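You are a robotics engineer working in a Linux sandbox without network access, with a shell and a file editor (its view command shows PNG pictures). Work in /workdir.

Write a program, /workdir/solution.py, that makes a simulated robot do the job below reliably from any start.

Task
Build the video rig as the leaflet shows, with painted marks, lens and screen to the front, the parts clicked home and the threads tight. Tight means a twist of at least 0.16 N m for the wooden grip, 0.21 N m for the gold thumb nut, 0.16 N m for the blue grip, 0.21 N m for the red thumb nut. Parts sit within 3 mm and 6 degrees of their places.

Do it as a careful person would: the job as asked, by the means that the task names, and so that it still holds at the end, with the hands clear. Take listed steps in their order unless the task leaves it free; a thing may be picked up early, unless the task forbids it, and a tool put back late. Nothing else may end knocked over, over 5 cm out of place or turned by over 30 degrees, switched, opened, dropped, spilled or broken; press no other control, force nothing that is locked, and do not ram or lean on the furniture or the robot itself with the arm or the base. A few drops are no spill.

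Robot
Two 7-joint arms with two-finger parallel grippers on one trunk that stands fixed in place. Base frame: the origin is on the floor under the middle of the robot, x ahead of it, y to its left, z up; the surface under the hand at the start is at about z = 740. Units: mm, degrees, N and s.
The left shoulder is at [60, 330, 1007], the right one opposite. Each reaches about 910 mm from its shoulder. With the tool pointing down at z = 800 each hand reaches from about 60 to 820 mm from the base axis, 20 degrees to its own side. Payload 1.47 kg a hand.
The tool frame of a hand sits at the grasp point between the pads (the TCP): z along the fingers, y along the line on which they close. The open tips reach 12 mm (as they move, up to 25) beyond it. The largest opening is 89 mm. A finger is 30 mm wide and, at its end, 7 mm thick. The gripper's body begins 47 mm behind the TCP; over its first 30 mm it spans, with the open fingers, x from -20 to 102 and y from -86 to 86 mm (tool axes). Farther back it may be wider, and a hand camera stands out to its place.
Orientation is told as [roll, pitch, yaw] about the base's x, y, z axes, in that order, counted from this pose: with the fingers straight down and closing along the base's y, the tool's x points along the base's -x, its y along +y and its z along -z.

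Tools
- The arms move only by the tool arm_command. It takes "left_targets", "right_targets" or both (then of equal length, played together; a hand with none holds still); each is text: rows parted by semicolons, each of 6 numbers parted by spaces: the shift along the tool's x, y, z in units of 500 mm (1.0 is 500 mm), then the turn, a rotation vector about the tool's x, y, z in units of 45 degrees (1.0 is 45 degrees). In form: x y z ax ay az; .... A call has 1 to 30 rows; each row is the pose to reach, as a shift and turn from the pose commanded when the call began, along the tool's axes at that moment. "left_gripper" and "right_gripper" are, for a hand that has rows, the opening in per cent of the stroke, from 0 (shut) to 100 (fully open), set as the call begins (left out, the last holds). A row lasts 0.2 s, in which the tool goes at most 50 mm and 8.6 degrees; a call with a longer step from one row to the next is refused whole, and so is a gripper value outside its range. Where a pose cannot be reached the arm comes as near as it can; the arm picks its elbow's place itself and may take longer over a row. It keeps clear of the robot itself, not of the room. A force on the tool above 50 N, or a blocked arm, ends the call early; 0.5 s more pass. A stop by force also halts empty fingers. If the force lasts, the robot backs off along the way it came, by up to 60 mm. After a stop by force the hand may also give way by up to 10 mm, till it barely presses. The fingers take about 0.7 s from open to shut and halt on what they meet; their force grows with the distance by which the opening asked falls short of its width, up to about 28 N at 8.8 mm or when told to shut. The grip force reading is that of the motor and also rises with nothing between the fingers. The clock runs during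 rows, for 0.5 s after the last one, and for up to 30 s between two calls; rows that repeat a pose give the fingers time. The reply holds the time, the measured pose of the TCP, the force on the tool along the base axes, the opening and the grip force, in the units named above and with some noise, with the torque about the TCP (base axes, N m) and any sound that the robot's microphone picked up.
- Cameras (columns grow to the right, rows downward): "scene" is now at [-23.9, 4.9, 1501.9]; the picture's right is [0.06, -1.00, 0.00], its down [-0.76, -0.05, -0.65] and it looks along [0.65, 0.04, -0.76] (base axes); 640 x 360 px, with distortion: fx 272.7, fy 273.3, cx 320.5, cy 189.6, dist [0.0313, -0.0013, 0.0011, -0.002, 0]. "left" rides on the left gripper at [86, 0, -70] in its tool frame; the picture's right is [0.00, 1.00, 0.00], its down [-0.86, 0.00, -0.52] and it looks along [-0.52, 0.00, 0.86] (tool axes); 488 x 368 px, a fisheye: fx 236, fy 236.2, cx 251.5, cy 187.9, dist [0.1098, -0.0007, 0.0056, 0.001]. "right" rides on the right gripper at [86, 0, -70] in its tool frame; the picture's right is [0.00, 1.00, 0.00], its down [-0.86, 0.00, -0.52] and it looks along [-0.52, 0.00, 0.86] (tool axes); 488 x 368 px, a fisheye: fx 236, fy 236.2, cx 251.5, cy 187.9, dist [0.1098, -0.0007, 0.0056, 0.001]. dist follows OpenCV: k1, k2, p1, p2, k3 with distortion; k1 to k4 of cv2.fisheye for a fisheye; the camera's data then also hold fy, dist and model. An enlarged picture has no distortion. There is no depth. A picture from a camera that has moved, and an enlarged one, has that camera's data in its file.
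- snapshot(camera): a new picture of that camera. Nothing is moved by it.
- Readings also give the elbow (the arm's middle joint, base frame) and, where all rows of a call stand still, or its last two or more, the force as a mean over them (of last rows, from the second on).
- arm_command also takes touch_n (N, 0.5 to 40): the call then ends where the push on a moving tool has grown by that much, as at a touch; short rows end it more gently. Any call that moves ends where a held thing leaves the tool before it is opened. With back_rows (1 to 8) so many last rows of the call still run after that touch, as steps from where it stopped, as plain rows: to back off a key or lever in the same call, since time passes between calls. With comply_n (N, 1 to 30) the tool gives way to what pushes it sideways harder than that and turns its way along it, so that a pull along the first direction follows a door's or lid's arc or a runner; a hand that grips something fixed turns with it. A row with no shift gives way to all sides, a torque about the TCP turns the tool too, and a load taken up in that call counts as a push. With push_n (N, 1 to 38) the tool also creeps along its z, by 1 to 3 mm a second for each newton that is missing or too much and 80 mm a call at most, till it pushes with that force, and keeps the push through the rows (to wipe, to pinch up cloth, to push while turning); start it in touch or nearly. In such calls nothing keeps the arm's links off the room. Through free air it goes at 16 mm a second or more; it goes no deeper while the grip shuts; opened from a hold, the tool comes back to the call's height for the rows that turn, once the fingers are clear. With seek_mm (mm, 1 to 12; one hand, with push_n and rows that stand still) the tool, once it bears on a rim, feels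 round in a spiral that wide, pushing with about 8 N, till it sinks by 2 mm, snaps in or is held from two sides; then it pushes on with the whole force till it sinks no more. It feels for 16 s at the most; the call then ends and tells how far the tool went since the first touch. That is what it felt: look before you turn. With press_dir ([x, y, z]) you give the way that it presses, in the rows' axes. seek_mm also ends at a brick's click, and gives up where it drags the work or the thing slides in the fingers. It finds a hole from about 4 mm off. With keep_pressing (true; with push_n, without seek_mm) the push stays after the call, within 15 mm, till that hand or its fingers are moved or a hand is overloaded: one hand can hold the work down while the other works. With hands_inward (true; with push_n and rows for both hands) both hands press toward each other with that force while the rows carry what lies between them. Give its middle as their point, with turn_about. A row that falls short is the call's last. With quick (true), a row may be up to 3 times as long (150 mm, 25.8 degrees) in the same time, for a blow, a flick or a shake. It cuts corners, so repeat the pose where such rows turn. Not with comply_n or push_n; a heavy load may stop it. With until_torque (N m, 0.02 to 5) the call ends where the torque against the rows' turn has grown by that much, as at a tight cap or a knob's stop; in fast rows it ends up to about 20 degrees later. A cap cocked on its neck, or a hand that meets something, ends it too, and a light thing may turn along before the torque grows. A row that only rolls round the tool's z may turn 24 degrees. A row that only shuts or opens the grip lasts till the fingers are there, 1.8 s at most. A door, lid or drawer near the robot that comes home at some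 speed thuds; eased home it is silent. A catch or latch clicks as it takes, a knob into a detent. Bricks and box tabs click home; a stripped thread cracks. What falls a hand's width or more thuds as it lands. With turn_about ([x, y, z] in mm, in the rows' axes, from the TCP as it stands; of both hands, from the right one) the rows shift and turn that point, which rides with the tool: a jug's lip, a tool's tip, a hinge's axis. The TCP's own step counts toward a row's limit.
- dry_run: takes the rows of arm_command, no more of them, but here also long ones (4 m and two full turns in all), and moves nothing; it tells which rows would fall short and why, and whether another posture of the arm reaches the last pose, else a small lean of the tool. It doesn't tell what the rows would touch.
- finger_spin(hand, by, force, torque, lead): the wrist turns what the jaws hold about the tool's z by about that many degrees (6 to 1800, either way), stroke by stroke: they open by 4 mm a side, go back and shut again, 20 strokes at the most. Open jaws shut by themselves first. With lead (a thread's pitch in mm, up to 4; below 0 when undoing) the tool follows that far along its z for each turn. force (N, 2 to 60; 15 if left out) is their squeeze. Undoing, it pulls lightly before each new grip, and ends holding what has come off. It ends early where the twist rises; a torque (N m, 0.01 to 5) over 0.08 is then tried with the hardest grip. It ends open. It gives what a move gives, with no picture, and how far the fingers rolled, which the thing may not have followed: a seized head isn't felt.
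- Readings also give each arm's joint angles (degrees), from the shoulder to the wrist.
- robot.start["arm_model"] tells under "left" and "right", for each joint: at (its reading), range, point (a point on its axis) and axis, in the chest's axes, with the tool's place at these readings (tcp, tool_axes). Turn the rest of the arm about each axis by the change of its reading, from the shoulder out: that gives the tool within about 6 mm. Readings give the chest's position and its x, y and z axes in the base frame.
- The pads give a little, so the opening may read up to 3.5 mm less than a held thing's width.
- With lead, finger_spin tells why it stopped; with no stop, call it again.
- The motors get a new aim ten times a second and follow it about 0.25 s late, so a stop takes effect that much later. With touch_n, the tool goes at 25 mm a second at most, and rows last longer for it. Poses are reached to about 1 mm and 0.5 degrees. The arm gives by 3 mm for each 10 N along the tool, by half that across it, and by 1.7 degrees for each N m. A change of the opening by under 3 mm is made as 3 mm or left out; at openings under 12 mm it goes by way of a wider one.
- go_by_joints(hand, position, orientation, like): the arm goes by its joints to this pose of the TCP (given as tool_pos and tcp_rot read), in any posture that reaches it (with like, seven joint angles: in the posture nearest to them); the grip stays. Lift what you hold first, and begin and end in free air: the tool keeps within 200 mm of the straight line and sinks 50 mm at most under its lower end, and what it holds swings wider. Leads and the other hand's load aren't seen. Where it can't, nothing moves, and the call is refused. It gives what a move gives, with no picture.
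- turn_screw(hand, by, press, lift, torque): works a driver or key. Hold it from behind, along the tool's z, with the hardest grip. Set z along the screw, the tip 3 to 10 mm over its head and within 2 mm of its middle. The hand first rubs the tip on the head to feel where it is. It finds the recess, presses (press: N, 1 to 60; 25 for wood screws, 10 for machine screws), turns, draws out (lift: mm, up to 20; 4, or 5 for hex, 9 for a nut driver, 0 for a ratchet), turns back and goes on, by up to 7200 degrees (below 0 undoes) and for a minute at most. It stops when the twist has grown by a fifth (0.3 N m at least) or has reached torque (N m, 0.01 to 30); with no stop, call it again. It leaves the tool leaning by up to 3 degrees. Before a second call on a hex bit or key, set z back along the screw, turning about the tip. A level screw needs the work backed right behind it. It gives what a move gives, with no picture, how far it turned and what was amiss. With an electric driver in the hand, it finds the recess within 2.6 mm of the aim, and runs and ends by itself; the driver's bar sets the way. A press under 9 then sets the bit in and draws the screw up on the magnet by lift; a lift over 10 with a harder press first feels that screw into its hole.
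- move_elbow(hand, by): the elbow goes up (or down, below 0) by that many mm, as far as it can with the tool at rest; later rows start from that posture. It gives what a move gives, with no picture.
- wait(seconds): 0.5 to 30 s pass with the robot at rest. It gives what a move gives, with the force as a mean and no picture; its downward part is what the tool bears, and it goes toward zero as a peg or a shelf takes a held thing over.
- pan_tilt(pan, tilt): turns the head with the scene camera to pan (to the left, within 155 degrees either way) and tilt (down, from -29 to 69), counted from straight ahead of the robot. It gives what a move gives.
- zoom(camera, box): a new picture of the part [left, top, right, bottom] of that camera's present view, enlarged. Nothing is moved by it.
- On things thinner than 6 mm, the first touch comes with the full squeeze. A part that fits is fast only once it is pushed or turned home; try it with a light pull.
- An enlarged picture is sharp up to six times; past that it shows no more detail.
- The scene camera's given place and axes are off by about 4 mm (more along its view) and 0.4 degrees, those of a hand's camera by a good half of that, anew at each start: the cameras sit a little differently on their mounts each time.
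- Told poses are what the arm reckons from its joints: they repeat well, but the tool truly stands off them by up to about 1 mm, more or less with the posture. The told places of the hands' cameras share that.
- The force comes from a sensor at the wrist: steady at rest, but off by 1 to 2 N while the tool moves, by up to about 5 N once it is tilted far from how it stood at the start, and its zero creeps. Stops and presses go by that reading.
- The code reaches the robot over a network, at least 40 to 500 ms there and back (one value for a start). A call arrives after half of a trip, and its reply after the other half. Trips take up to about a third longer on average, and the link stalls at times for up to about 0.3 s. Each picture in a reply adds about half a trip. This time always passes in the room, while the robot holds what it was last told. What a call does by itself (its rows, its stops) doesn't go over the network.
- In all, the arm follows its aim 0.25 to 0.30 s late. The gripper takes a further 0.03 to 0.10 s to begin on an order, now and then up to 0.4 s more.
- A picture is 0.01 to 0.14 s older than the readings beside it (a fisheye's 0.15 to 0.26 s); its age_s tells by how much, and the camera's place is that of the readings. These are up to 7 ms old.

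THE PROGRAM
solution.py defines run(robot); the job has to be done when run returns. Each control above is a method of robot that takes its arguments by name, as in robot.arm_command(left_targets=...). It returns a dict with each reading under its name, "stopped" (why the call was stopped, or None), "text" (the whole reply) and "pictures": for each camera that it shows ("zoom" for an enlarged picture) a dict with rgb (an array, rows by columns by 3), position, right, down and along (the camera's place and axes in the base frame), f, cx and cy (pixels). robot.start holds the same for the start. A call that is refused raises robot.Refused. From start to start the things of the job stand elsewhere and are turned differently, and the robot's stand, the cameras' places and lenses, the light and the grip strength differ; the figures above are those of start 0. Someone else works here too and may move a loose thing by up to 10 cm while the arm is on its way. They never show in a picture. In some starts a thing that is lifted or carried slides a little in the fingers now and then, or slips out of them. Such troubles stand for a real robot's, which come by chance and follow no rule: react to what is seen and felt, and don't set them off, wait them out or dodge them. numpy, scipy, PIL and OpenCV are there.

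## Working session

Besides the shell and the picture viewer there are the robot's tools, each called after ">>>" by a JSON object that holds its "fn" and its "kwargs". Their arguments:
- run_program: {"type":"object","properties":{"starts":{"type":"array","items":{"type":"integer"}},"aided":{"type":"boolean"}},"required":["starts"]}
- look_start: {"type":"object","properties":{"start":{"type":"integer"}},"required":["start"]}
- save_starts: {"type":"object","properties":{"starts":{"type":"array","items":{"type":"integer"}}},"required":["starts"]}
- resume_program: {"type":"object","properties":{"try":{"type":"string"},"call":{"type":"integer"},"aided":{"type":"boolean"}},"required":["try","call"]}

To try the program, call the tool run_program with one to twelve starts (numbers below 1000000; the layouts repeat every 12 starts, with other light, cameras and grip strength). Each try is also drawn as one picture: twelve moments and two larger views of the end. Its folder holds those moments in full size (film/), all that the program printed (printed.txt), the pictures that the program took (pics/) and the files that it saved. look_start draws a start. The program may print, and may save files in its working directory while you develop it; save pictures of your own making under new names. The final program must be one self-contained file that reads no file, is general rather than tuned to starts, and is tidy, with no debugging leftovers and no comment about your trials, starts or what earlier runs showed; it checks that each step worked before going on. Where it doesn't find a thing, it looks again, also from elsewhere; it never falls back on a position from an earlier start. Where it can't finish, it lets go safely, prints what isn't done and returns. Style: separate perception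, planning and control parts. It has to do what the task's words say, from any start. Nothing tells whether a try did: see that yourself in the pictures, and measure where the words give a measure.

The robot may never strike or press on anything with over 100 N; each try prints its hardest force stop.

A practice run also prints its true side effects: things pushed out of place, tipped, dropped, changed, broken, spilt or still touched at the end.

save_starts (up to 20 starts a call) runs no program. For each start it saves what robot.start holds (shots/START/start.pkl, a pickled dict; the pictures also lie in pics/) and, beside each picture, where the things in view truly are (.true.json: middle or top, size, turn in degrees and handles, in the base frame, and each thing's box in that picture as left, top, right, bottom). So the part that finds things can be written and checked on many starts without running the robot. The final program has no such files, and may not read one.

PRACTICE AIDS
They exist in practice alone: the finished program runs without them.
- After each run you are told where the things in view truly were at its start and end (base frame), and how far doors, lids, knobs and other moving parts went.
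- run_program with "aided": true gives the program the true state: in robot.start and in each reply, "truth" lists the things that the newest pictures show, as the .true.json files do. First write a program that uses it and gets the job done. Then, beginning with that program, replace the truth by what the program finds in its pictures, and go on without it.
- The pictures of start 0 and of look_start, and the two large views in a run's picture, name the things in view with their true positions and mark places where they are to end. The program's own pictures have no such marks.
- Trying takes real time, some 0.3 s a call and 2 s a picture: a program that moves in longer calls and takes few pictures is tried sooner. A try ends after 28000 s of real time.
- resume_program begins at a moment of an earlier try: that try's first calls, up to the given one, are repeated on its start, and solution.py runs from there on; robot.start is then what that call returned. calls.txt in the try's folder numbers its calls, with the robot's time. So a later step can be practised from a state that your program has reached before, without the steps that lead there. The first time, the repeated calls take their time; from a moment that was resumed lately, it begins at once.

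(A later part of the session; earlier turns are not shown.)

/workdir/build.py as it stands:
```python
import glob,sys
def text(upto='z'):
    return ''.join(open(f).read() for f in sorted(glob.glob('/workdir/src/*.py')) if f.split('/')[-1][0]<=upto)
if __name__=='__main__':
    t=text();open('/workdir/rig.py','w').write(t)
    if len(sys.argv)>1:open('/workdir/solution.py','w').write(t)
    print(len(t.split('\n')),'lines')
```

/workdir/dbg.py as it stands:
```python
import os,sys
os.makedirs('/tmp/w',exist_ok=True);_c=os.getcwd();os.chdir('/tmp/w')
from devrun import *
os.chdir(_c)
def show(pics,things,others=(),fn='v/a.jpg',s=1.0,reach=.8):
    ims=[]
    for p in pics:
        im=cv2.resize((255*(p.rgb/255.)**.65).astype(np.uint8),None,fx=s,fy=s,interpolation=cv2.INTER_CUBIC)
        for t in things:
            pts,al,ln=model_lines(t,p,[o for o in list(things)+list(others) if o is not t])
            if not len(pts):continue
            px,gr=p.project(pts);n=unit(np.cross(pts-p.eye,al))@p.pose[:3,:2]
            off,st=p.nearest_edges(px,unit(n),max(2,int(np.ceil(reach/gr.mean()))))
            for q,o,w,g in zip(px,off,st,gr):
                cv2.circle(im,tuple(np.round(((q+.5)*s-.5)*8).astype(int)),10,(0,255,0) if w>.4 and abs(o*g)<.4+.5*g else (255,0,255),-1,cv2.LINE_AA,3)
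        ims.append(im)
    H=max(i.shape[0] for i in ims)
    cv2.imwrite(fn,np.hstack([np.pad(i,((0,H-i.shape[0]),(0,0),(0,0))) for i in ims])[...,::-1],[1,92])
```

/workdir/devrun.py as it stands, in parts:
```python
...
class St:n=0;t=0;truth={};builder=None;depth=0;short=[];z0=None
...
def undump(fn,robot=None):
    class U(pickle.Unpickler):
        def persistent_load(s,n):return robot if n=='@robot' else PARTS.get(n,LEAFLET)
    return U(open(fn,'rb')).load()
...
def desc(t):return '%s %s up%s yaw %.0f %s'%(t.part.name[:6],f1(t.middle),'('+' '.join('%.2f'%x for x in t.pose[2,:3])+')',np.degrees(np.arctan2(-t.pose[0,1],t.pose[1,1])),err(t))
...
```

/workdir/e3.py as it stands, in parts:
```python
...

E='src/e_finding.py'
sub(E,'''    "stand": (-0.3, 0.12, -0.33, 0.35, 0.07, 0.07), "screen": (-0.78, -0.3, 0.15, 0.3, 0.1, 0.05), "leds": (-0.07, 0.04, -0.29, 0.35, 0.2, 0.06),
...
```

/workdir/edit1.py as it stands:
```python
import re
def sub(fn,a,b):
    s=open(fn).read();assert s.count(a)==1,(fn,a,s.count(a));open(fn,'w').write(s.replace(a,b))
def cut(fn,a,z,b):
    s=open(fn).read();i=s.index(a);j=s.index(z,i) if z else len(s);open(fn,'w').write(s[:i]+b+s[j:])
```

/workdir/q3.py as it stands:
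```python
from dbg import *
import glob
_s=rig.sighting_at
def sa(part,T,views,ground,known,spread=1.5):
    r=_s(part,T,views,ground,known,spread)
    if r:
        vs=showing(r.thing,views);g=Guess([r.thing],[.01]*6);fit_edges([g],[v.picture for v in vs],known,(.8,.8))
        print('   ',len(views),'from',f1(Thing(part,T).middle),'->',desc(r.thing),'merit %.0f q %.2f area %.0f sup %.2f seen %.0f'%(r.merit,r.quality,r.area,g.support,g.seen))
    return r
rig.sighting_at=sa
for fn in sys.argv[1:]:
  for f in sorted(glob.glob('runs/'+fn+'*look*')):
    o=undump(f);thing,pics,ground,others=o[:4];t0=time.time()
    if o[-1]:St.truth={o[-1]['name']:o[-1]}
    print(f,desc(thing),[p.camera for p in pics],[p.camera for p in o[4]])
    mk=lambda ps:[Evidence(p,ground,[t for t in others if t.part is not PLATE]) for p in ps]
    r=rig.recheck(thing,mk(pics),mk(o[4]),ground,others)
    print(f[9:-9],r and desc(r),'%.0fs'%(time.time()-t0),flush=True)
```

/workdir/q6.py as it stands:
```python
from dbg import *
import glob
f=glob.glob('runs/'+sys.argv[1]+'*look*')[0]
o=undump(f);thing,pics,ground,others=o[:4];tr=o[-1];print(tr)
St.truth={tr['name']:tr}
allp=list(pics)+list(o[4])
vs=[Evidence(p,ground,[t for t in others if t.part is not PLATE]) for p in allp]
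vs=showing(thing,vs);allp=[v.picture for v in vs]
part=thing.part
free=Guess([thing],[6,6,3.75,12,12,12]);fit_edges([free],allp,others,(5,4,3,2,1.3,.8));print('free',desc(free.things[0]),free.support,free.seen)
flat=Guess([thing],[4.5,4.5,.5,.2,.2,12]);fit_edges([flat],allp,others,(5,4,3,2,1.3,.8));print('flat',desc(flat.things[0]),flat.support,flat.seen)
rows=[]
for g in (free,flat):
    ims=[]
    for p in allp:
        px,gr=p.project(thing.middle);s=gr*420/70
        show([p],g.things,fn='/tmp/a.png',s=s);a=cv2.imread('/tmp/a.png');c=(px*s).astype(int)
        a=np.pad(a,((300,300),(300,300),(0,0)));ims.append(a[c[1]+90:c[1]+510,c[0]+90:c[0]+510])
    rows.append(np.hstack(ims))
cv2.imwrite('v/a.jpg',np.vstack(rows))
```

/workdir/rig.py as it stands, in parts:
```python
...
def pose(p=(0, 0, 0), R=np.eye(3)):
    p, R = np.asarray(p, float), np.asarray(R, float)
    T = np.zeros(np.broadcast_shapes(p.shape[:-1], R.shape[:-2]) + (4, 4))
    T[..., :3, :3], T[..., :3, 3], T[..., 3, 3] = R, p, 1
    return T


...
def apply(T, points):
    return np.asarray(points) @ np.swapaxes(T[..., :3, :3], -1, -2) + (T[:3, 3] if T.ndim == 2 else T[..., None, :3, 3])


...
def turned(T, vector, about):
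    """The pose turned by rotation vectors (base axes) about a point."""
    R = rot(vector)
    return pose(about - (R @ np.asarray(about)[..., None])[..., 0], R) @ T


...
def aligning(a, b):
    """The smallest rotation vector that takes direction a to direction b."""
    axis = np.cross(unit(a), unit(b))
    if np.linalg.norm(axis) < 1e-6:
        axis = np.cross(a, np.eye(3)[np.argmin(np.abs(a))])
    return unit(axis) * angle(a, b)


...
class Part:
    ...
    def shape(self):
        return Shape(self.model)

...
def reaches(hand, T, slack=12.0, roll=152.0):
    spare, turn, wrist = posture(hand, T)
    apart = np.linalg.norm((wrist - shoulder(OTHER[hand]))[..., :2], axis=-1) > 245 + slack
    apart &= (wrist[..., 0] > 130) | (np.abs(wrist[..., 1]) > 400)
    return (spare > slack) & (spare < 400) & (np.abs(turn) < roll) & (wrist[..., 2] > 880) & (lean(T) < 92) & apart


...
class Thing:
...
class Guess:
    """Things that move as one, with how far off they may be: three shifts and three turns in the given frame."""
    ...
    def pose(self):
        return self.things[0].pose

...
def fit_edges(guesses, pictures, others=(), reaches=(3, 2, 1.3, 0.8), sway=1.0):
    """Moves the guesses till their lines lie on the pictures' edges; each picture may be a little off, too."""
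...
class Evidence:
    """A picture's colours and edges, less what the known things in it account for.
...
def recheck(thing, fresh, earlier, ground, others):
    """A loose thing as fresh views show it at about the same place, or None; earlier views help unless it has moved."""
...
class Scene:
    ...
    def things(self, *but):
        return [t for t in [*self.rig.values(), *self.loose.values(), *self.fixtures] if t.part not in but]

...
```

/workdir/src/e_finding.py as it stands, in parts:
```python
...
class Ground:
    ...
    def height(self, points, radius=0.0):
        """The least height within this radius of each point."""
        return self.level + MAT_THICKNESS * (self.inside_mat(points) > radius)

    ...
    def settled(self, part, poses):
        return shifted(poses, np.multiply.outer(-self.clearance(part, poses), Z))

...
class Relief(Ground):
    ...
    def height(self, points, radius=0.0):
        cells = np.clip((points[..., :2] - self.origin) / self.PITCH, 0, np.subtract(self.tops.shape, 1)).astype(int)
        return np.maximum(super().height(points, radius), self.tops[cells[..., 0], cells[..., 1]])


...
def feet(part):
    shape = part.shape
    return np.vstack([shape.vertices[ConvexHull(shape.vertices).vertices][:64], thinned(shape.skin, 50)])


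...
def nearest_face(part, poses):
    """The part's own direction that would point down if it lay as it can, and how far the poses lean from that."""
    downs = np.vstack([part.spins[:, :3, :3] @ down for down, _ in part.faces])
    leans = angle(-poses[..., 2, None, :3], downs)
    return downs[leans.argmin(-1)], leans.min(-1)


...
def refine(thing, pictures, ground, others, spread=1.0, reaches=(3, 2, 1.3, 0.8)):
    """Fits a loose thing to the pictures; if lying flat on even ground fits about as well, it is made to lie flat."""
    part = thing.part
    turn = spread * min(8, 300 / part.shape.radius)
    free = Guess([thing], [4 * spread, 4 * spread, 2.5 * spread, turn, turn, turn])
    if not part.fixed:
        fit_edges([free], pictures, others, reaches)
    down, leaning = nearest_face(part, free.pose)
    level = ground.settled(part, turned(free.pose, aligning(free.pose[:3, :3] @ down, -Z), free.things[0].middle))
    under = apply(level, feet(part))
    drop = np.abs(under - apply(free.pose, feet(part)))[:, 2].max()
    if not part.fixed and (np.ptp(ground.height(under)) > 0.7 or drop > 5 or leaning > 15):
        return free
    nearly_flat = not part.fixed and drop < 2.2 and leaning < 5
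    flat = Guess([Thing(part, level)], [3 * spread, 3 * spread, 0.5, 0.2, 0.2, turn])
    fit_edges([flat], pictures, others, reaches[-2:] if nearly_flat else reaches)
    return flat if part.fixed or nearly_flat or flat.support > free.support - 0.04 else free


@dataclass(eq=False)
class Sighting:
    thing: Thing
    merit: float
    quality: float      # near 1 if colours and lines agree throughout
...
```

View /workdir/v/a.jpg

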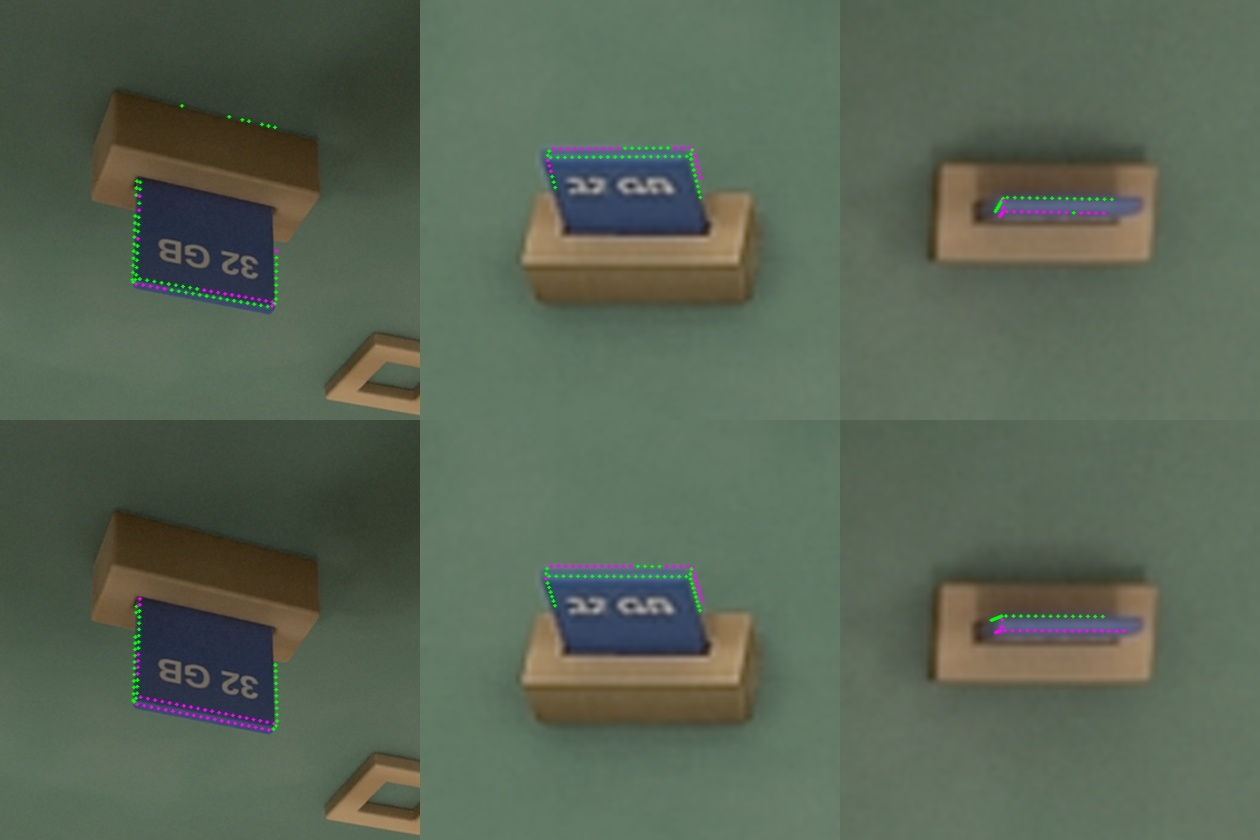

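```bash
cd /workdir && cat > /tmp/e.py <<'E'
from edit1 import *
f='src/e_finding.py'
sub(f,'''    down, leaning = nearest_face(part, free.pose)
    level = ground.settled(part, turned(free.pose, aligning(free.pose[:3, :3] @ down, -Z), free.things[0].middle))
    under = apply(level, feet(part))
    drop = np.abs(under - apply(free.pose, feet(part)))[:, 2].max()
    if not part.fixed and (np.ptp(ground.height(under)) > 0.7 or drop > 5 or leaning > 15):
        return free
    nearly_flat = not part.fixed and drop < 2.2 and leaning < 5
    flat = Guess([Thing(part, level)], [3 * spread, 3 * spread, 0.5, 0.2, 0.2, turn])
    fit_edges([flat], pictures, others, reaches[-2:] if nearly_flat else reaches)
    return flat if part.fixed or nearly_flat or flat.support > free.support - 0.04 else free
''','''    down, leaning = nearest_face(part, free.pose)
    points = apply(free.pose, feet(part))
    levels = [ground.settled(part, turned(free.pose, aligning(free.pose[:3, :3] @ down, -Z), pivot))
              for pivot in (free.things[0].middle, points[points[:, 2].argmax()])]
    under = apply(levels[0], feet(part))
    drop = np.abs(under - points)[:, 2].max()
    if not part.fixed and (np.ptp(ground.height(under)) > 0.7 or drop > 5 or leaning > 15):
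        return free
    nearly_flat = not part.fixed and drop < 2.2 and leaning < 5
    flats = [Guess([Thing(part, T)], [3 * spread, 3 * spread, 0.5, 0.2, 0.2, turn]) for T in levels[:1 + (leaning > 3)]]
    for guess in flats:
        fit_edges([guess], pictures, others, reaches[-2:] if nearly_flat else reaches)
    flat = max(flats, key=lambda guess: guess.support)
    on_edge = np.ptp(under[:, 2]) > 4 * min(part.shape.high - part.shape.low)
    return flat if part.fixed or nearly_flat or flat.support > free.support - (0.2 if on_edge else 0.04) else free
''')
E
PYTHONPATH=. python3 /tmp/e.py && python3 build.py && python3 q3.py 029_start28/k/0317 028_start26/k/0398; for r in runs/028_start2[4-7] runs/029_start*; do grep -a "look memory\|look.*memory" $r/log.txt | head -3 | cut -c1-160; done
```

```text
3285 lines
runs/029_start28/k/0317_look.pkl memory (540.5 229.8 762.7) up(-0.00 0.00 1.00) yaw -1 err(0.5 -0.2 -1.3) ['left', 'scene'] ['scene', 'left']
    3 from (542.4 229.6 762.8) -> memory (541.5 229.4 762.9) up(-0.00 -0.00 1.00) yaw -180 err(1.5 -0.6 -1.1) merit 275 q 0.62 area 306 sup 0.87 seen 199
    3 from (541.3 229.1 763.0) -> memory (540.6 229.0 762.7) up(-0.00 0.00 -1.00) yaw 180 err(0.6 -1.0 -1.3) merit 221 q 0.63 area 384 sup 0.70 seen 189
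    3 from (542.9 226.4 764.7) -> memory (541.0 229.2 763.1) up(0.00 0.00 1.00) yaw -0 err(1.0 -0.8 -0.9) merit 290 q 0.66 area 369 sup 0.83 seen 197
    3 from (540.5 229.8 762.7) -> memory (541.0 229.2 763.1) up(0.00 0.00 1.00) yaw -0 err(1.0 -0.8 -0.9) merit 290 q 0.66 area 367 sup 0.84 seen 196
    3 from (541.0 229.2 759.1) -> memory (541.0 232.9 758.8) up(0.00 1.00 0.00) yaw 34 err(1.0 2.9 -5.2) merit 48 q 0.37 area 123 sup 0.46 seen 196
    2 from (541.0 229.2 763.1) -> memory (542.0 229.2 763.0) up(-0.00 0.00 1.00) yaw 0 err(2.0 -0.8 -1.0) merit 143 q 0.72 area 107 sup 1.00 seen 88
start28/k/0317 memory (542.0 229.2 763.0) up(-0.00 0.00 1.00) yaw 0 err(2.0 -0.8 -1.0) 2s
runs/028_start26/k/0398_look.pkl memory (539.8 278.9 765.0) up(0.00 0.00 1.00) yaw 1 err(-0.2 -1.1 1.0) ['left', 'scene'] ['scene', 'scene', 'left']
    4 from (539.0 279.7 765.2) -> memory (539.2 279.5 764.5) up(0.00 0.00 1.00) yaw 1 err(-0.8 -0.5 0.5) merit 377 q 0.73 area 509 sup 0.73 seen 245
    4 from (539.6 280.1 765.4) -> memory (539.2 279.5 764.5) up(0.00 -0.00 -1.00) yaw -179 err(-0.8 -0.5 0.5) merit 331 q 0.75 area 521 sup 0.72 seen 245
    4 from (534.5 279.6 764.8) -> memory (539.2 279.5 764.5) up(-0.00 -0.00 1.00) yaw -179 err(-0.8 -0.5 0.5) merit 320 q 0.72 area 365 sup 0.72 seen 245
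    4 from (540.6 279.4 764.9) -> memory (541.0 280.4 763.9) up(0.29 0.91 -0.29) yaw -67 err(1.0 0.4 -0.1) merit 238 q 0.57 area 535 sup 0.61 seen 252
    4 from (544.4 282.0 765.7) -> memory (539.2 279.5 764.5) up(0.00 -0.00 -1.00) yaw -179 err(-0.8 -0.5 0.5) merit 333 q 0.75 area 531 sup 0.73 seen 245
    4 from (541.8 282.8 765.3) -> memory (543.2 280.9 764.1) up(0.05 -0.98 0.21) yaw 147 err(3.2 0.9 0.1) merit 194 q 0.50 area 367 sup 0.56 seen 263
    4 from (539.8 278.9 765.0) -> memory (539.2 279.5 764.5) up(0.00 0.00 1.00) yaw 1 err(-0.8 -0.5 0.5) merit 376 q 0.73 area 509 sup 0.72 seen 245
    4 from (539.2 279.5 760.5) -> memory (543.4 284.8 760.0) up(0.26 0.96 -0.07) yaw 105 err(3.4 4.8 -4.0) merit 105 q 0.44 area 224 sup 0.51 seen 267
    2 from (539.2 279.5 764.5) -> memory (538.7 279.8 765.1) up(-0.00 0.00 1.00) yaw 1 err(-1.3 -0.2 1.1) merit 107 q 0.60 area 173 sup 0.71 seen 93
start26/k/0398 memory (538.7 279.8 765.1) up(-0.00 0.00 1.00) yaw 1 err(-1.3 -0.2 1.1) 2s
```

```bash
cd /workdir && cat > q7.py <<'E'
from dbg import *
import glob
names=sys.argv[1].split(',')
for fn in sys.argv[2:]:
  for f in sorted(glob.glob('runs/'+fn+'*look*')):
    o=undump(f);thing,pics,ground,others=o[:4];t0=time.time()
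    if not any(n in thing.part.name for n in names):continue
    St.truth={o[-1]['name']:o[-1]} if o[-1] else {}
    mk=lambda ps:[Evidence(p,ground,[t for t in others if t.part is not PLATE]) for p in ps]
    r=rig.recheck(thing,mk(pics),mk(o[4]),ground,others)
    print(f[9:-9],r and desc(r),'%.0fs'%(time.time()-t0),flush=True)
E
(python3 q7.py card,filter,diffuser,gold '028_start*/k/' > /tmp/a.txt &  python3 q7.py card,filter,diffuser,gold '029_start*/k/' > /tmp/b.txt; wait); cat /tmp/a.txt /tmp/b.txt | cut -c1-110
```

```text
start24/k/0093 filter (718.4 389.0 775.0) up(1.00 0.00 0.00) yaw 4 err(1.4 0.0 1.0) 2s
start24/k/0110 filter (336.3 375.3 778.8) up(-0.00 -0.00 1.00) yaw 60 err(0.3 1.3 -0.2) 1s
start24/k/0344 memory (540.8 280.0 765.5) up(0.00 -0.00 1.00) yaw -0 err(0.8 -0.0 1.5) 1s
start24/k/0348 memory (540.6 279.6 765.6) up(-0.00 -0.00 1.00) yaw 0 err(0.6 -0.4 1.6) 1s
start24/k/0352 memory (540.9 279.7 765.6) up(0.00 -0.00 1.00) yaw -1 err(0.9 -0.3 1.6) 1s
start24/k/0378 purple (781.0 270.0 795.3) up(0.00 -0.00 1.00) yaw -0 err(1.0 -0.0 1.3) 2s
start24/k/0405 yellow (780.9 380.2 795.4) up(-0.00 -0.00 1.00) yaw 180 err(0.9 0.2 1.4) 2s
start24/k/0663 gold t (634.2 -222.3 756.9) up(-0.00 0.00 1.00) yaw -155 err(0.2 -0.3 1.9) 2s
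start24/k/0682 gold t (363.7 -0.3 748.9) up(0.00 -0.00 1.00) yaw -29 err(0.7 -0.3 1.9) 1s
start24/k/0692 None 2s
start24/k/0721 gold t (422.4 41.5 749.1) up(0.00 -0.00 1.00) yaw 84 err(0.4 0.5 2.1) 2s
start24/k/0727 gold t (421.4 41.1 749.3) up(0.00 -0.00 1.00) yaw 84 err(-0.6 0.1 2.3) 2s
start24/k/1010 diffus (780.8 -345.1 780.0) up(-0.00 0.00 1.00) yaw -0 err(0.8 -1.1 1.0) 2s
start25/k/0111 filter (645.1 395.0 774.6) up(1.00 0.00 0.00) yaw 13 err(-0.9 0.0 0.6) 2s
start25/k/0128 filter (395.4 210.1 779.4) up(-0.00 0.00 1.00) yaw -120 err(-0.6 -0.9 0.4) 1s
start25/k/0410 memory (539.6 279.9 764.4) up(0.00 0.00 1.00) yaw 0 err(-0.4 -0.1 0.4) 2s
start25/k/0419 memory (540.0 279.5 764.3) up(0.00 0.00 1.00) yaw -0 err(-0.0 -0.5 0.3) 3s
start25/k/0445 purple (779.4 269.8 794.1) up(0.00 -0.00 1.00) yaw -180 err(-0.6 -0.2 0.1) 2s
start25/k/0470 yellow (779.5 379.2 794.3) up(0.00 -0.00 1.00) yaw 180 err(-0.5 -0.8 0.3) 2s
start26/k/0097 filter (697.7 457.8 773.2) up(0.98 0.01 0.19) yaw 94 err(-0.3 -0.2 0.2) 2s
start26/k/0398 memory (538.7 279.8 765.1) up(-0.00 0.00 1.00) yaw 1 err(-1.3 -0.2 1.1) 1s
start26/k/0402 memory (538.8 278.7 765.1) up(0.00 -0.00 1.00) yaw -0 err(-1.2 -1.3 1.1) 2s
start26/k/0416 memory (538.2 279.4 764.9) up(0.00 0.00 1.00) yaw -0 err(-0.8 -0.6 0.9) 1s
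start26/k/0429 memory (540.2 279.0 764.9) up(0.00 0.00 1.00) yaw 1 err(0.2 -1.0 0.9) 1s
start26/k/0443 memory (537.8 278.4 765.2) up(0.00 -0.00 1.00) yaw 0 err(-1.2 -1.6 1.2) 1s
start26/k/0457 memory (538.6 278.3 765.0) up(0.00 -0.00 1.00) yaw 0 err(-0.4 -1.7 1.0) 1s
start26/k/0486 purple (779.3 269.8 794.7) up(0.00 -0.00 1.00) yaw -180 err(-0.7 -0.2 0.7) 1s
start26/k/0511 yellow (779.8 379.6 794.8) up(-0.00 -0.00 1.00) yaw 180 err(-0.2 -0.3 0.8) 1s
start26/k/0756 gold t (640.8 -261.8 756.4) up(-0.00 0.00 1.00) yaw -154 err(0.8 0.2 1.4) 3s
start26/k/0774 gold t (364.8 0.1 748.7) up(0.00 -0.00 1.00) yaw -27 err(-0.2 -0.9 1.7) 1s
start26/k/1071 diffus (780.1 -344.7 779.7) up(-0.00 -0.00 1.00) yaw -180 err(0.1 0.3 0.7) 2s
start27/k/0093 filter (690.1 444.8 787.5) up(-0.00 0.00 1.00) yaw 0 err(0.1 -0.2 0.5) 2s
start27/k/0274 memory (540.6 329.9 764.1) up(0.00 0.00 1.00) yaw 0 err(0.6 -0.1 0.1) 2s
start27/k/0280 memory (540.3 329.7 764.1) up(0.00 -0.00 1.00) yaw -0 err(0.3 -0.3 0.1) 2s
start27/k/0307 purple (779.5 320.4 793.6) up(0.00 -0.00 1.00) yaw 180 err(-0.6 0.4 -0.4) 2s
start27/k/0333 yellow (779.8 430.1 793.8) up(0.00 -0.00 1.00) yaw 180 err(-0.2 0.1 -0.2) 2s
start27/k/0470 gold t (634.5 -84.3 755.9) up(-0.00 0.00 1.00) yaw -107 err(-0.5 0.7 0.9) 3s
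start27/k/0479 None 5s
start27/k/0511 gold t (548.7 -88.1 755.7) up(-0.00 0.00 1.00) yaw -155 err(-0.3 -0.1 0.7) 3s
start27/k/0515 gold t (549.4 -88.0 755.8) up(-0.00 -0.00 1.00) yaw -155 err(0.4 0.0 0.8) 4s
start27/k/0558 gold t (321.0 0.3 748.0) up(0.00 0.00 1.00) yaw -135 err(1.0 0.3 1.0) 1s
start27/k/0761 diffus (779.7 -293.8 778.9) up(0.00 0.00 1.00) yaw 0 err(-0.3 1.2 -0.1) 3s
start28/k/0095 filter (719.8 318.6 773.2) up(1.00 0.01 0.00) yaw -22 err(0.8 -0.4 -0.8) 4s
start28/k/0112 filter (411.3 434.0 777.0) up(0.00 0.00 1.00) yaw -1 err(0.3 -0.0 -2.0) 1s
start28/k/0317 memory (542.0 229.2 763.0) up(-0.00 0.00 1.00) yaw 0 err(2.0 -0.8 -1.0) 2s
start28/k/0325 memory (542.4 232.6 763.4) up(0.11 0.93 -0.34) yaw 166 err(2.4 2.6 -0.6) 2s
start28/k/0361 memory (522.8 229.3 754.5) up(0.91 -0.01 -0.41) yaw 0 err(1.8 -0.7 -1.5) 3s
start28/k/0365 purple (781.1 220.5 792.4) up(-0.00 -0.00 1.00) yaw -0 err(1.1 0.5 -1.6) 2s
start28/k/0390 yellow (780.9 329.6 792.4) up(0.00 0.00 1.00) yaw 180 err(0.9 -0.4 -1.6) 2s
start28/k/0659 gold t (628.9 -447.8 749.9) up(-0.58 -0.08 0.81) yaw -97 err(-0.1 -1.0 0.3) 3s
start28/k/0682 gold t (366.0 -0.9 746.2) up(0.00 0.00 1.00) yaw -88 err(1.0 0.1 -0.8) 1s
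start28/k/1033 diffus (780.4 -394.7 777.5) up(-0.00 -0.00 1.00) yaw 180 err(0.4 0.3 -1.5) 2s
start28/k/1099 diffus (683.4 -41.1 782.7) up(0.04 -1.00 0.02) yaw 115 err(58.4 -19.9 -166.5) 3s
start29/k/0093 filter (693.9 375.3 774.7) up(1.00 -0.00 0.00) yaw 138 err(-0.1 1.3 0.7) 2s
start29/k/0110 filter (440.7 269.6 766.4) up(1.00 -0.00 0.00) yaw 120 err(0.7 0.6 0.4) 1s
start29/k/0323 memory (539.9 280.9 764.7) up(0.00 0.00 1.00) yaw 1 err(-0.1 0.9 0.7) 1s
start29/k/0332 memory (540.2 280.7 765.0) up(-0.00 0.00 1.00) yaw -0 err(0.2 0.7 1.0) 2s
start29/k/0359 purple (780.5 271.3 794.6) up(0.00 -0.00 1.00) yaw -180 err(0.5 1.3 0.6) 2s
start29/k/0383 yellow (780.4 381.2 794.7) up(0.00 -0.00 1.00) yaw 180 err(0.4 1.2 0.7) 2s
start29/k/0577 gold t (645.8 -230.3 756.3) up(-0.00 0.00 1.00) yaw -111 err(1.8 0.7 1.3) 3s
start29/k/0596 gold t (394.2 -119.9 748.6) up(0.00 0.00 1.00) yaw -58 err(1.2 1.1 1.6) 1s
start29/k/0808 diffus (782.2 -344.1 779.3) up(-0.00 -0.00 1.00) yaw -180 err(2.2 0.9 0.3) 2s
start30/k/0095 filter (698.1 417.1 772.9) up(1.00 0.00 0.01) yaw 103 err(0.1 0.1 -1.1) 2s
start30/k/0112 filter (395.7 465.6 778.7) up(-0.00 -0.00 1.00) yaw 60 err(0.7 -0.4 -0.3) 1s
start30/k/0327 memory (540.8 280.2 764.0) up(0.00 0.00 1.00) yaw 1 err(0.8 0.2 0.0) 2s
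start30/k/0336 memory (540.8 280.0 764.1) up(-0.00 -0.00 1.00) yaw 0 err(0.8 0.0 0.1) 2s
start30/k/0363 purple (780.6 270.3 793.3) up(0.00 0.00 1.00) yaw -0 err(0.6 0.3 -0.7) 1s
start30/k/0390 yellow (780.1 380.1 793.2) up(0.00 -0.00 1.00) yaw 180 err(0.1 0.1 -0.8) 2s
start30/k/0600 gold t (634.1 -134.5 755.7) up(-0.00 0.00 1.00) yaw -99 err(-0.9 0.5 0.7) 2s
start30/k/0641 None 3s
start30/k/0654 gold t (318.9 -538.1 747.5) up(-0.00 -0.00 1.00) yaw -149 err(0.9 -0.1 0.5) 1s
start30/k/0698 gold t (320.9 0.6 747.5) up(0.00 -0.00 1.00) yaw -44 err(0.9 0.6 0.5) 1s
start30/k/0874 diffus (779.5 -344.0 778.8) up(0.00 -0.00 1.00) yaw -180 err(-0.5 1.0 -0.2) 2s
start37/k/0112 filter (646.6 396.6 773.4) up(1.00 0.00 0.00) yaw 14 err(0.6 1.6 -0.6) 2s
start37/k/0129 filter (321.4 0.0 777.9) up(-0.00 0.00 1.00) yaw 0 err(0.4 1.0 -1.1) 1s
start37/k/0331 memory (540.3 281.1 763.6) up(0.00 0.00 1.00) yaw 1 err(0.3 1.1 -0.4) 2s
start37/k/0335 memory (540.4 280.6 764.0) up(0.00 -0.00 1.00) yaw -0 err(0.4 0.6 -0.0) 3s
start37/k/0361 purple (780.7 271.2 793.4) up(0.00 0.00 1.00) yaw 180 err(0.7 1.2 -0.6) 2s
start37/k/0387 yellow (780.7 381.3 793.4) up(0.00 -0.00 1.00) yaw 180 err(0.7 1.3 -0.6) 2s
start37/k/0573 gold t (633.8 -220.2 755.1) up(-0.00 0.00 1.00) yaw -146 err(0.8 0.7 0.1) 4s
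start37/k/0591 gold t (365.4 -0.1 747.3) up(0.00 0.00 1.00) yaw -30 err(0.4 0.9 0.3) 1s
start37/k/0833 diffus (781.3 -344.6 778.1) up(0.00 -0.00 1.00) yaw 180 err(1.3 0.4 -0.9) 2s
```

```bash
cd /workdir && cat lg.sh; grep -a -n "" runs/028_start26/log.txt | sed -n 1,400p | awk -F: '{print}' | grep -a -E "^[0-9]+:\s*\[?\s*(39[0-9]|4[0-7][0-9])\b" | cut -c1-190 | head -50; python3 q3.py 029_start28/k/0325;  python3 q6.py 029_start28/k/0325
```

```text
#!/bin/bash
# lg.sh RUN : the story of a run, without moves
grep -E "PLAN|TROUBLE|=====|FAILED|INSPECT|DRY|REFUSED|HOME|inserted|pressed|NONE|Error" runs/$1/log.txt | cut -c1-${2:-130} | uniq -f1 -c | sed 's/^ *1 //;s/^ *//'
377:390    l r6 push_n=1 @(-0.9 0.6 0.9) (0.0 -0.7 179.7) F (0.6 0.0 2.0) T-0.04 -0.13 0.00 w 20.6
378:390  inserted True clicks 5 height 0.9
379:391    l r1 gripper=29.9 (639.6 32.5 893.6) (0.0 -0.7 179.7) F (0.4 0.2 -0.3)  w 27.3
380:392    l r4  (640.1 32.2 939.1) (0.0 -0.7 179.7) F (0.2 0.0 -0.3)  w 27.3
381:394  rig True (594.4 31.6 749.2) 0.1 err(-1.6 -0.4 1.7)
382:394  atseat bubble level sup 0.98 col 0.98 err(-0.4 -0.2 1.1) [856.0, 878.0]
383:394  pair seat-nominal (0.6 0.0 0.3) (-0.1 0.1 -0.4) held-seat (-0.8 0.3 0.5) (0.8 -1.7 0.5)
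384:394  INSPECT bubble level fast True (0.8 0.5 2.0)
385:394 CHECKPOINT 05 t 756 cpu 198
386:394 ===== memory card
387:396    l r26 gripper=100.0 (495.8 263.1 872.2) (0.1 -35.6 20.1) F (0.2 0.2 0.3)  w 88.9
388:398  recheck memory (543.2 281.5 762.8) up(0.18 0.05 0.98) yaw 5 err(3.2 1.5 -1.2) moved(4.8) v4/3
389:398  facing (0.9 0.9) 2
390:398 PLAN memory card left x 2.1 lean 11/0 final cost 2.2 centre (0.0 0.0 28.6)
391:400    l r14 gripper=14.7 (526.5 275.0 855.1) (-10.7 -2.8 95.1) F (-0.2 0.3 -0.1)  w 12.2
392:402  recheck memory (542.0 280.2 763.9) up(0.18 0.07 0.98) yaw 1 err(2.0 0.2 -0.1) moved(2.1) v6/4
393:402  facing (0.9 0.3) 2
394:403    l r1  (528.0 275.6 834.0) (-10.8 -4.6 91.3) F (0.0 0.5 0.2)  w 12.2
395:404    l r8 touch_n=4 (536.6 276.8 798.4) (-10.3 -4.1 91.2) F (0.0 0.3 0.0)  w 12.2
396:405    l r1  (535.8 278.0 796.5) (-10.8 -4.1 91.3) F (-0.1 0.5 -0.1)  w 12.2
397:406    l r1 gripper=0.0 (534.8 277.9 796.3) (-10.5 -4.1 91.1) F (-2.5 0.6 0.5)  w 3.1
398:407    l r4 touch_n=5.0 (534.8 277.8 797.9) (-10.2 -4.1 90.9) F (-3.8 0.3 1.7)  w 2.8 touch2
399:408    l r1 touch_n=6 (535.1 277.3 796.4) (-10.7 -4.7 91.1) F (-6.0 0.9 2.2)  w 3.1
400:409    l r1 gripper=14.0 (534.9 277.3 796.5) (-10.3 -4.7 90.8) F (0.2 0.5 0.2)  w 11.9
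runs/029_start28/k/0325_look.pkl memory (546.7 230.8 762.5) up(-0.21 -0.06 0.98) yaw -175 err(6.7 0.8 -1.5) ['right', 'scene'] ['left']
    2 from (544.1 230.0 763.1) -> memory (542.0 229.5 762.9) up(-0.00 -0.00 -1.00) yaw -180 err(2.0 -0.5 -1.1) merit 157 q 0.60 area 133 sup 0.86 seen 157
    2 from (541.6 230.0 763.7) -> memory (541.9 228.9 763.1) up(-0.00 0.00 1.00) yaw 1 err(1.9 -1.1 -0.9) merit 162 q 0.59 area 134 sup 0.82 seen 156
    2 from (546.7 230.8 762.5) -> memory (542.1 229.5 762.8) up(-0.00 -0.00 1.00) yaw -179 err(2.1 -0.5 -1.2) merit 191 q 0.62 area 158 sup 0.81 seen 163
    2 from (542.1 229.5 758.9) -> memory (542.2 233.1 758.8) up(-0.00 1.00 0.00) yaw 110 err(2.2 3.1 -5.2) merit 62 q 0.39 area 1 sup 0.64 seen 142
    2 from (542.1 229.5 762.8) -> memory (541.9 230.7 762.7) up(0.00 0.00 1.00) yaw 179 err(1.9 0.7 -1.3) merit 40 q 0.46 area 15 sup 0.78 seen 54
    1 from (543.5 229.3 763.6) -> memory (541.0 231.0 762.8) up(0.00 0.00 1.00) yaw -4 err(1.0 1.0 -1.2) merit 32 q 0.53 area 19 sup 0.67 seen 36
    1 from (542.3 232.6 763.4) -> memory (542.4 232.6 763.4) up(0.11 0.93 -0.34) yaw 166 err(2.4 2.6 -0.6) merit 77 q 0.87 area 99 sup 0.84 seen 68
    1 from (544.5 230.8 759.2) -> memory (542.2 230.3 758.8) up(0.00 1.00 0.00) yaw 83 err(2.2 0.3 -5.2) merit 70 q 0.89 area 31 sup 0.95 seen 54
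    1 from (542.0 227.3 766.3) -> memory (542.1 227.9 766.4) up(0.28 -0.58 0.77) yaw -9 err(2.1 -2.1 2.4) merit 72 q 0.83 area 177 sup 0.87 seen 66
    1 from (543.0 228.5 766.1) -> memory (543.5 229.7 765.7) up(0.23 -0.85 -0.48) yaw -158 err(3.5 -0.3 1.7) merit 41 q 0.78 area 25 sup 0.93 seen 33
    1 from (540.9 231.0 765.6) -> memory (541.3 233.6 765.0) up(-0.33 0.48 -0.81) yaw 20 err(1.3 3.6 1.0) merit 43 q 0.59 area 59 sup 0.78 seen 54
    1 from (546.7 230.8 762.5) -> memory (542.0 232.2 762.8) up(0.00 -0.00 1.00) yaw -178 err(2.0 2.2 -1.2) merit 46 q 0.48 area 19 sup 0.69 seen 55
    1 from (542.4 232.6 765.7) -> memory (542.8 234.4 765.6) up(0.10 -0.37 -0.92) yaw 179 err(2.8 4.4 1.6) merit 38 q 0.68 area 12 sup 0.72 seen 64
start28/k/0325 memory (542.4 232.6 763.4) up(0.11 0.93 -0.34) yaw 166 err(2.4 2.6 -0.6) 3s
{'name': 'memory card', 'centre': [540.0, 230.0, 764.0], 'size': [24.0, 2.0, 32.0], 'yaw': -90.0, 'tilt': 0, 'foot_top_z': [748.0, 780.0]}
free memory (543.6 229.7 763.1) up(-0.10 -0.03 0.99) yaw -178 err(3.6 -0.3 -0.9) 0.8226803849150529 169.78514561000026
flat memory (545.7 230.5 762.8) up(-0.21 -0.06 0.98) yaw -176 err(5.7 0.5 -1.2) 0.811593731358583 142.1286858906118
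```

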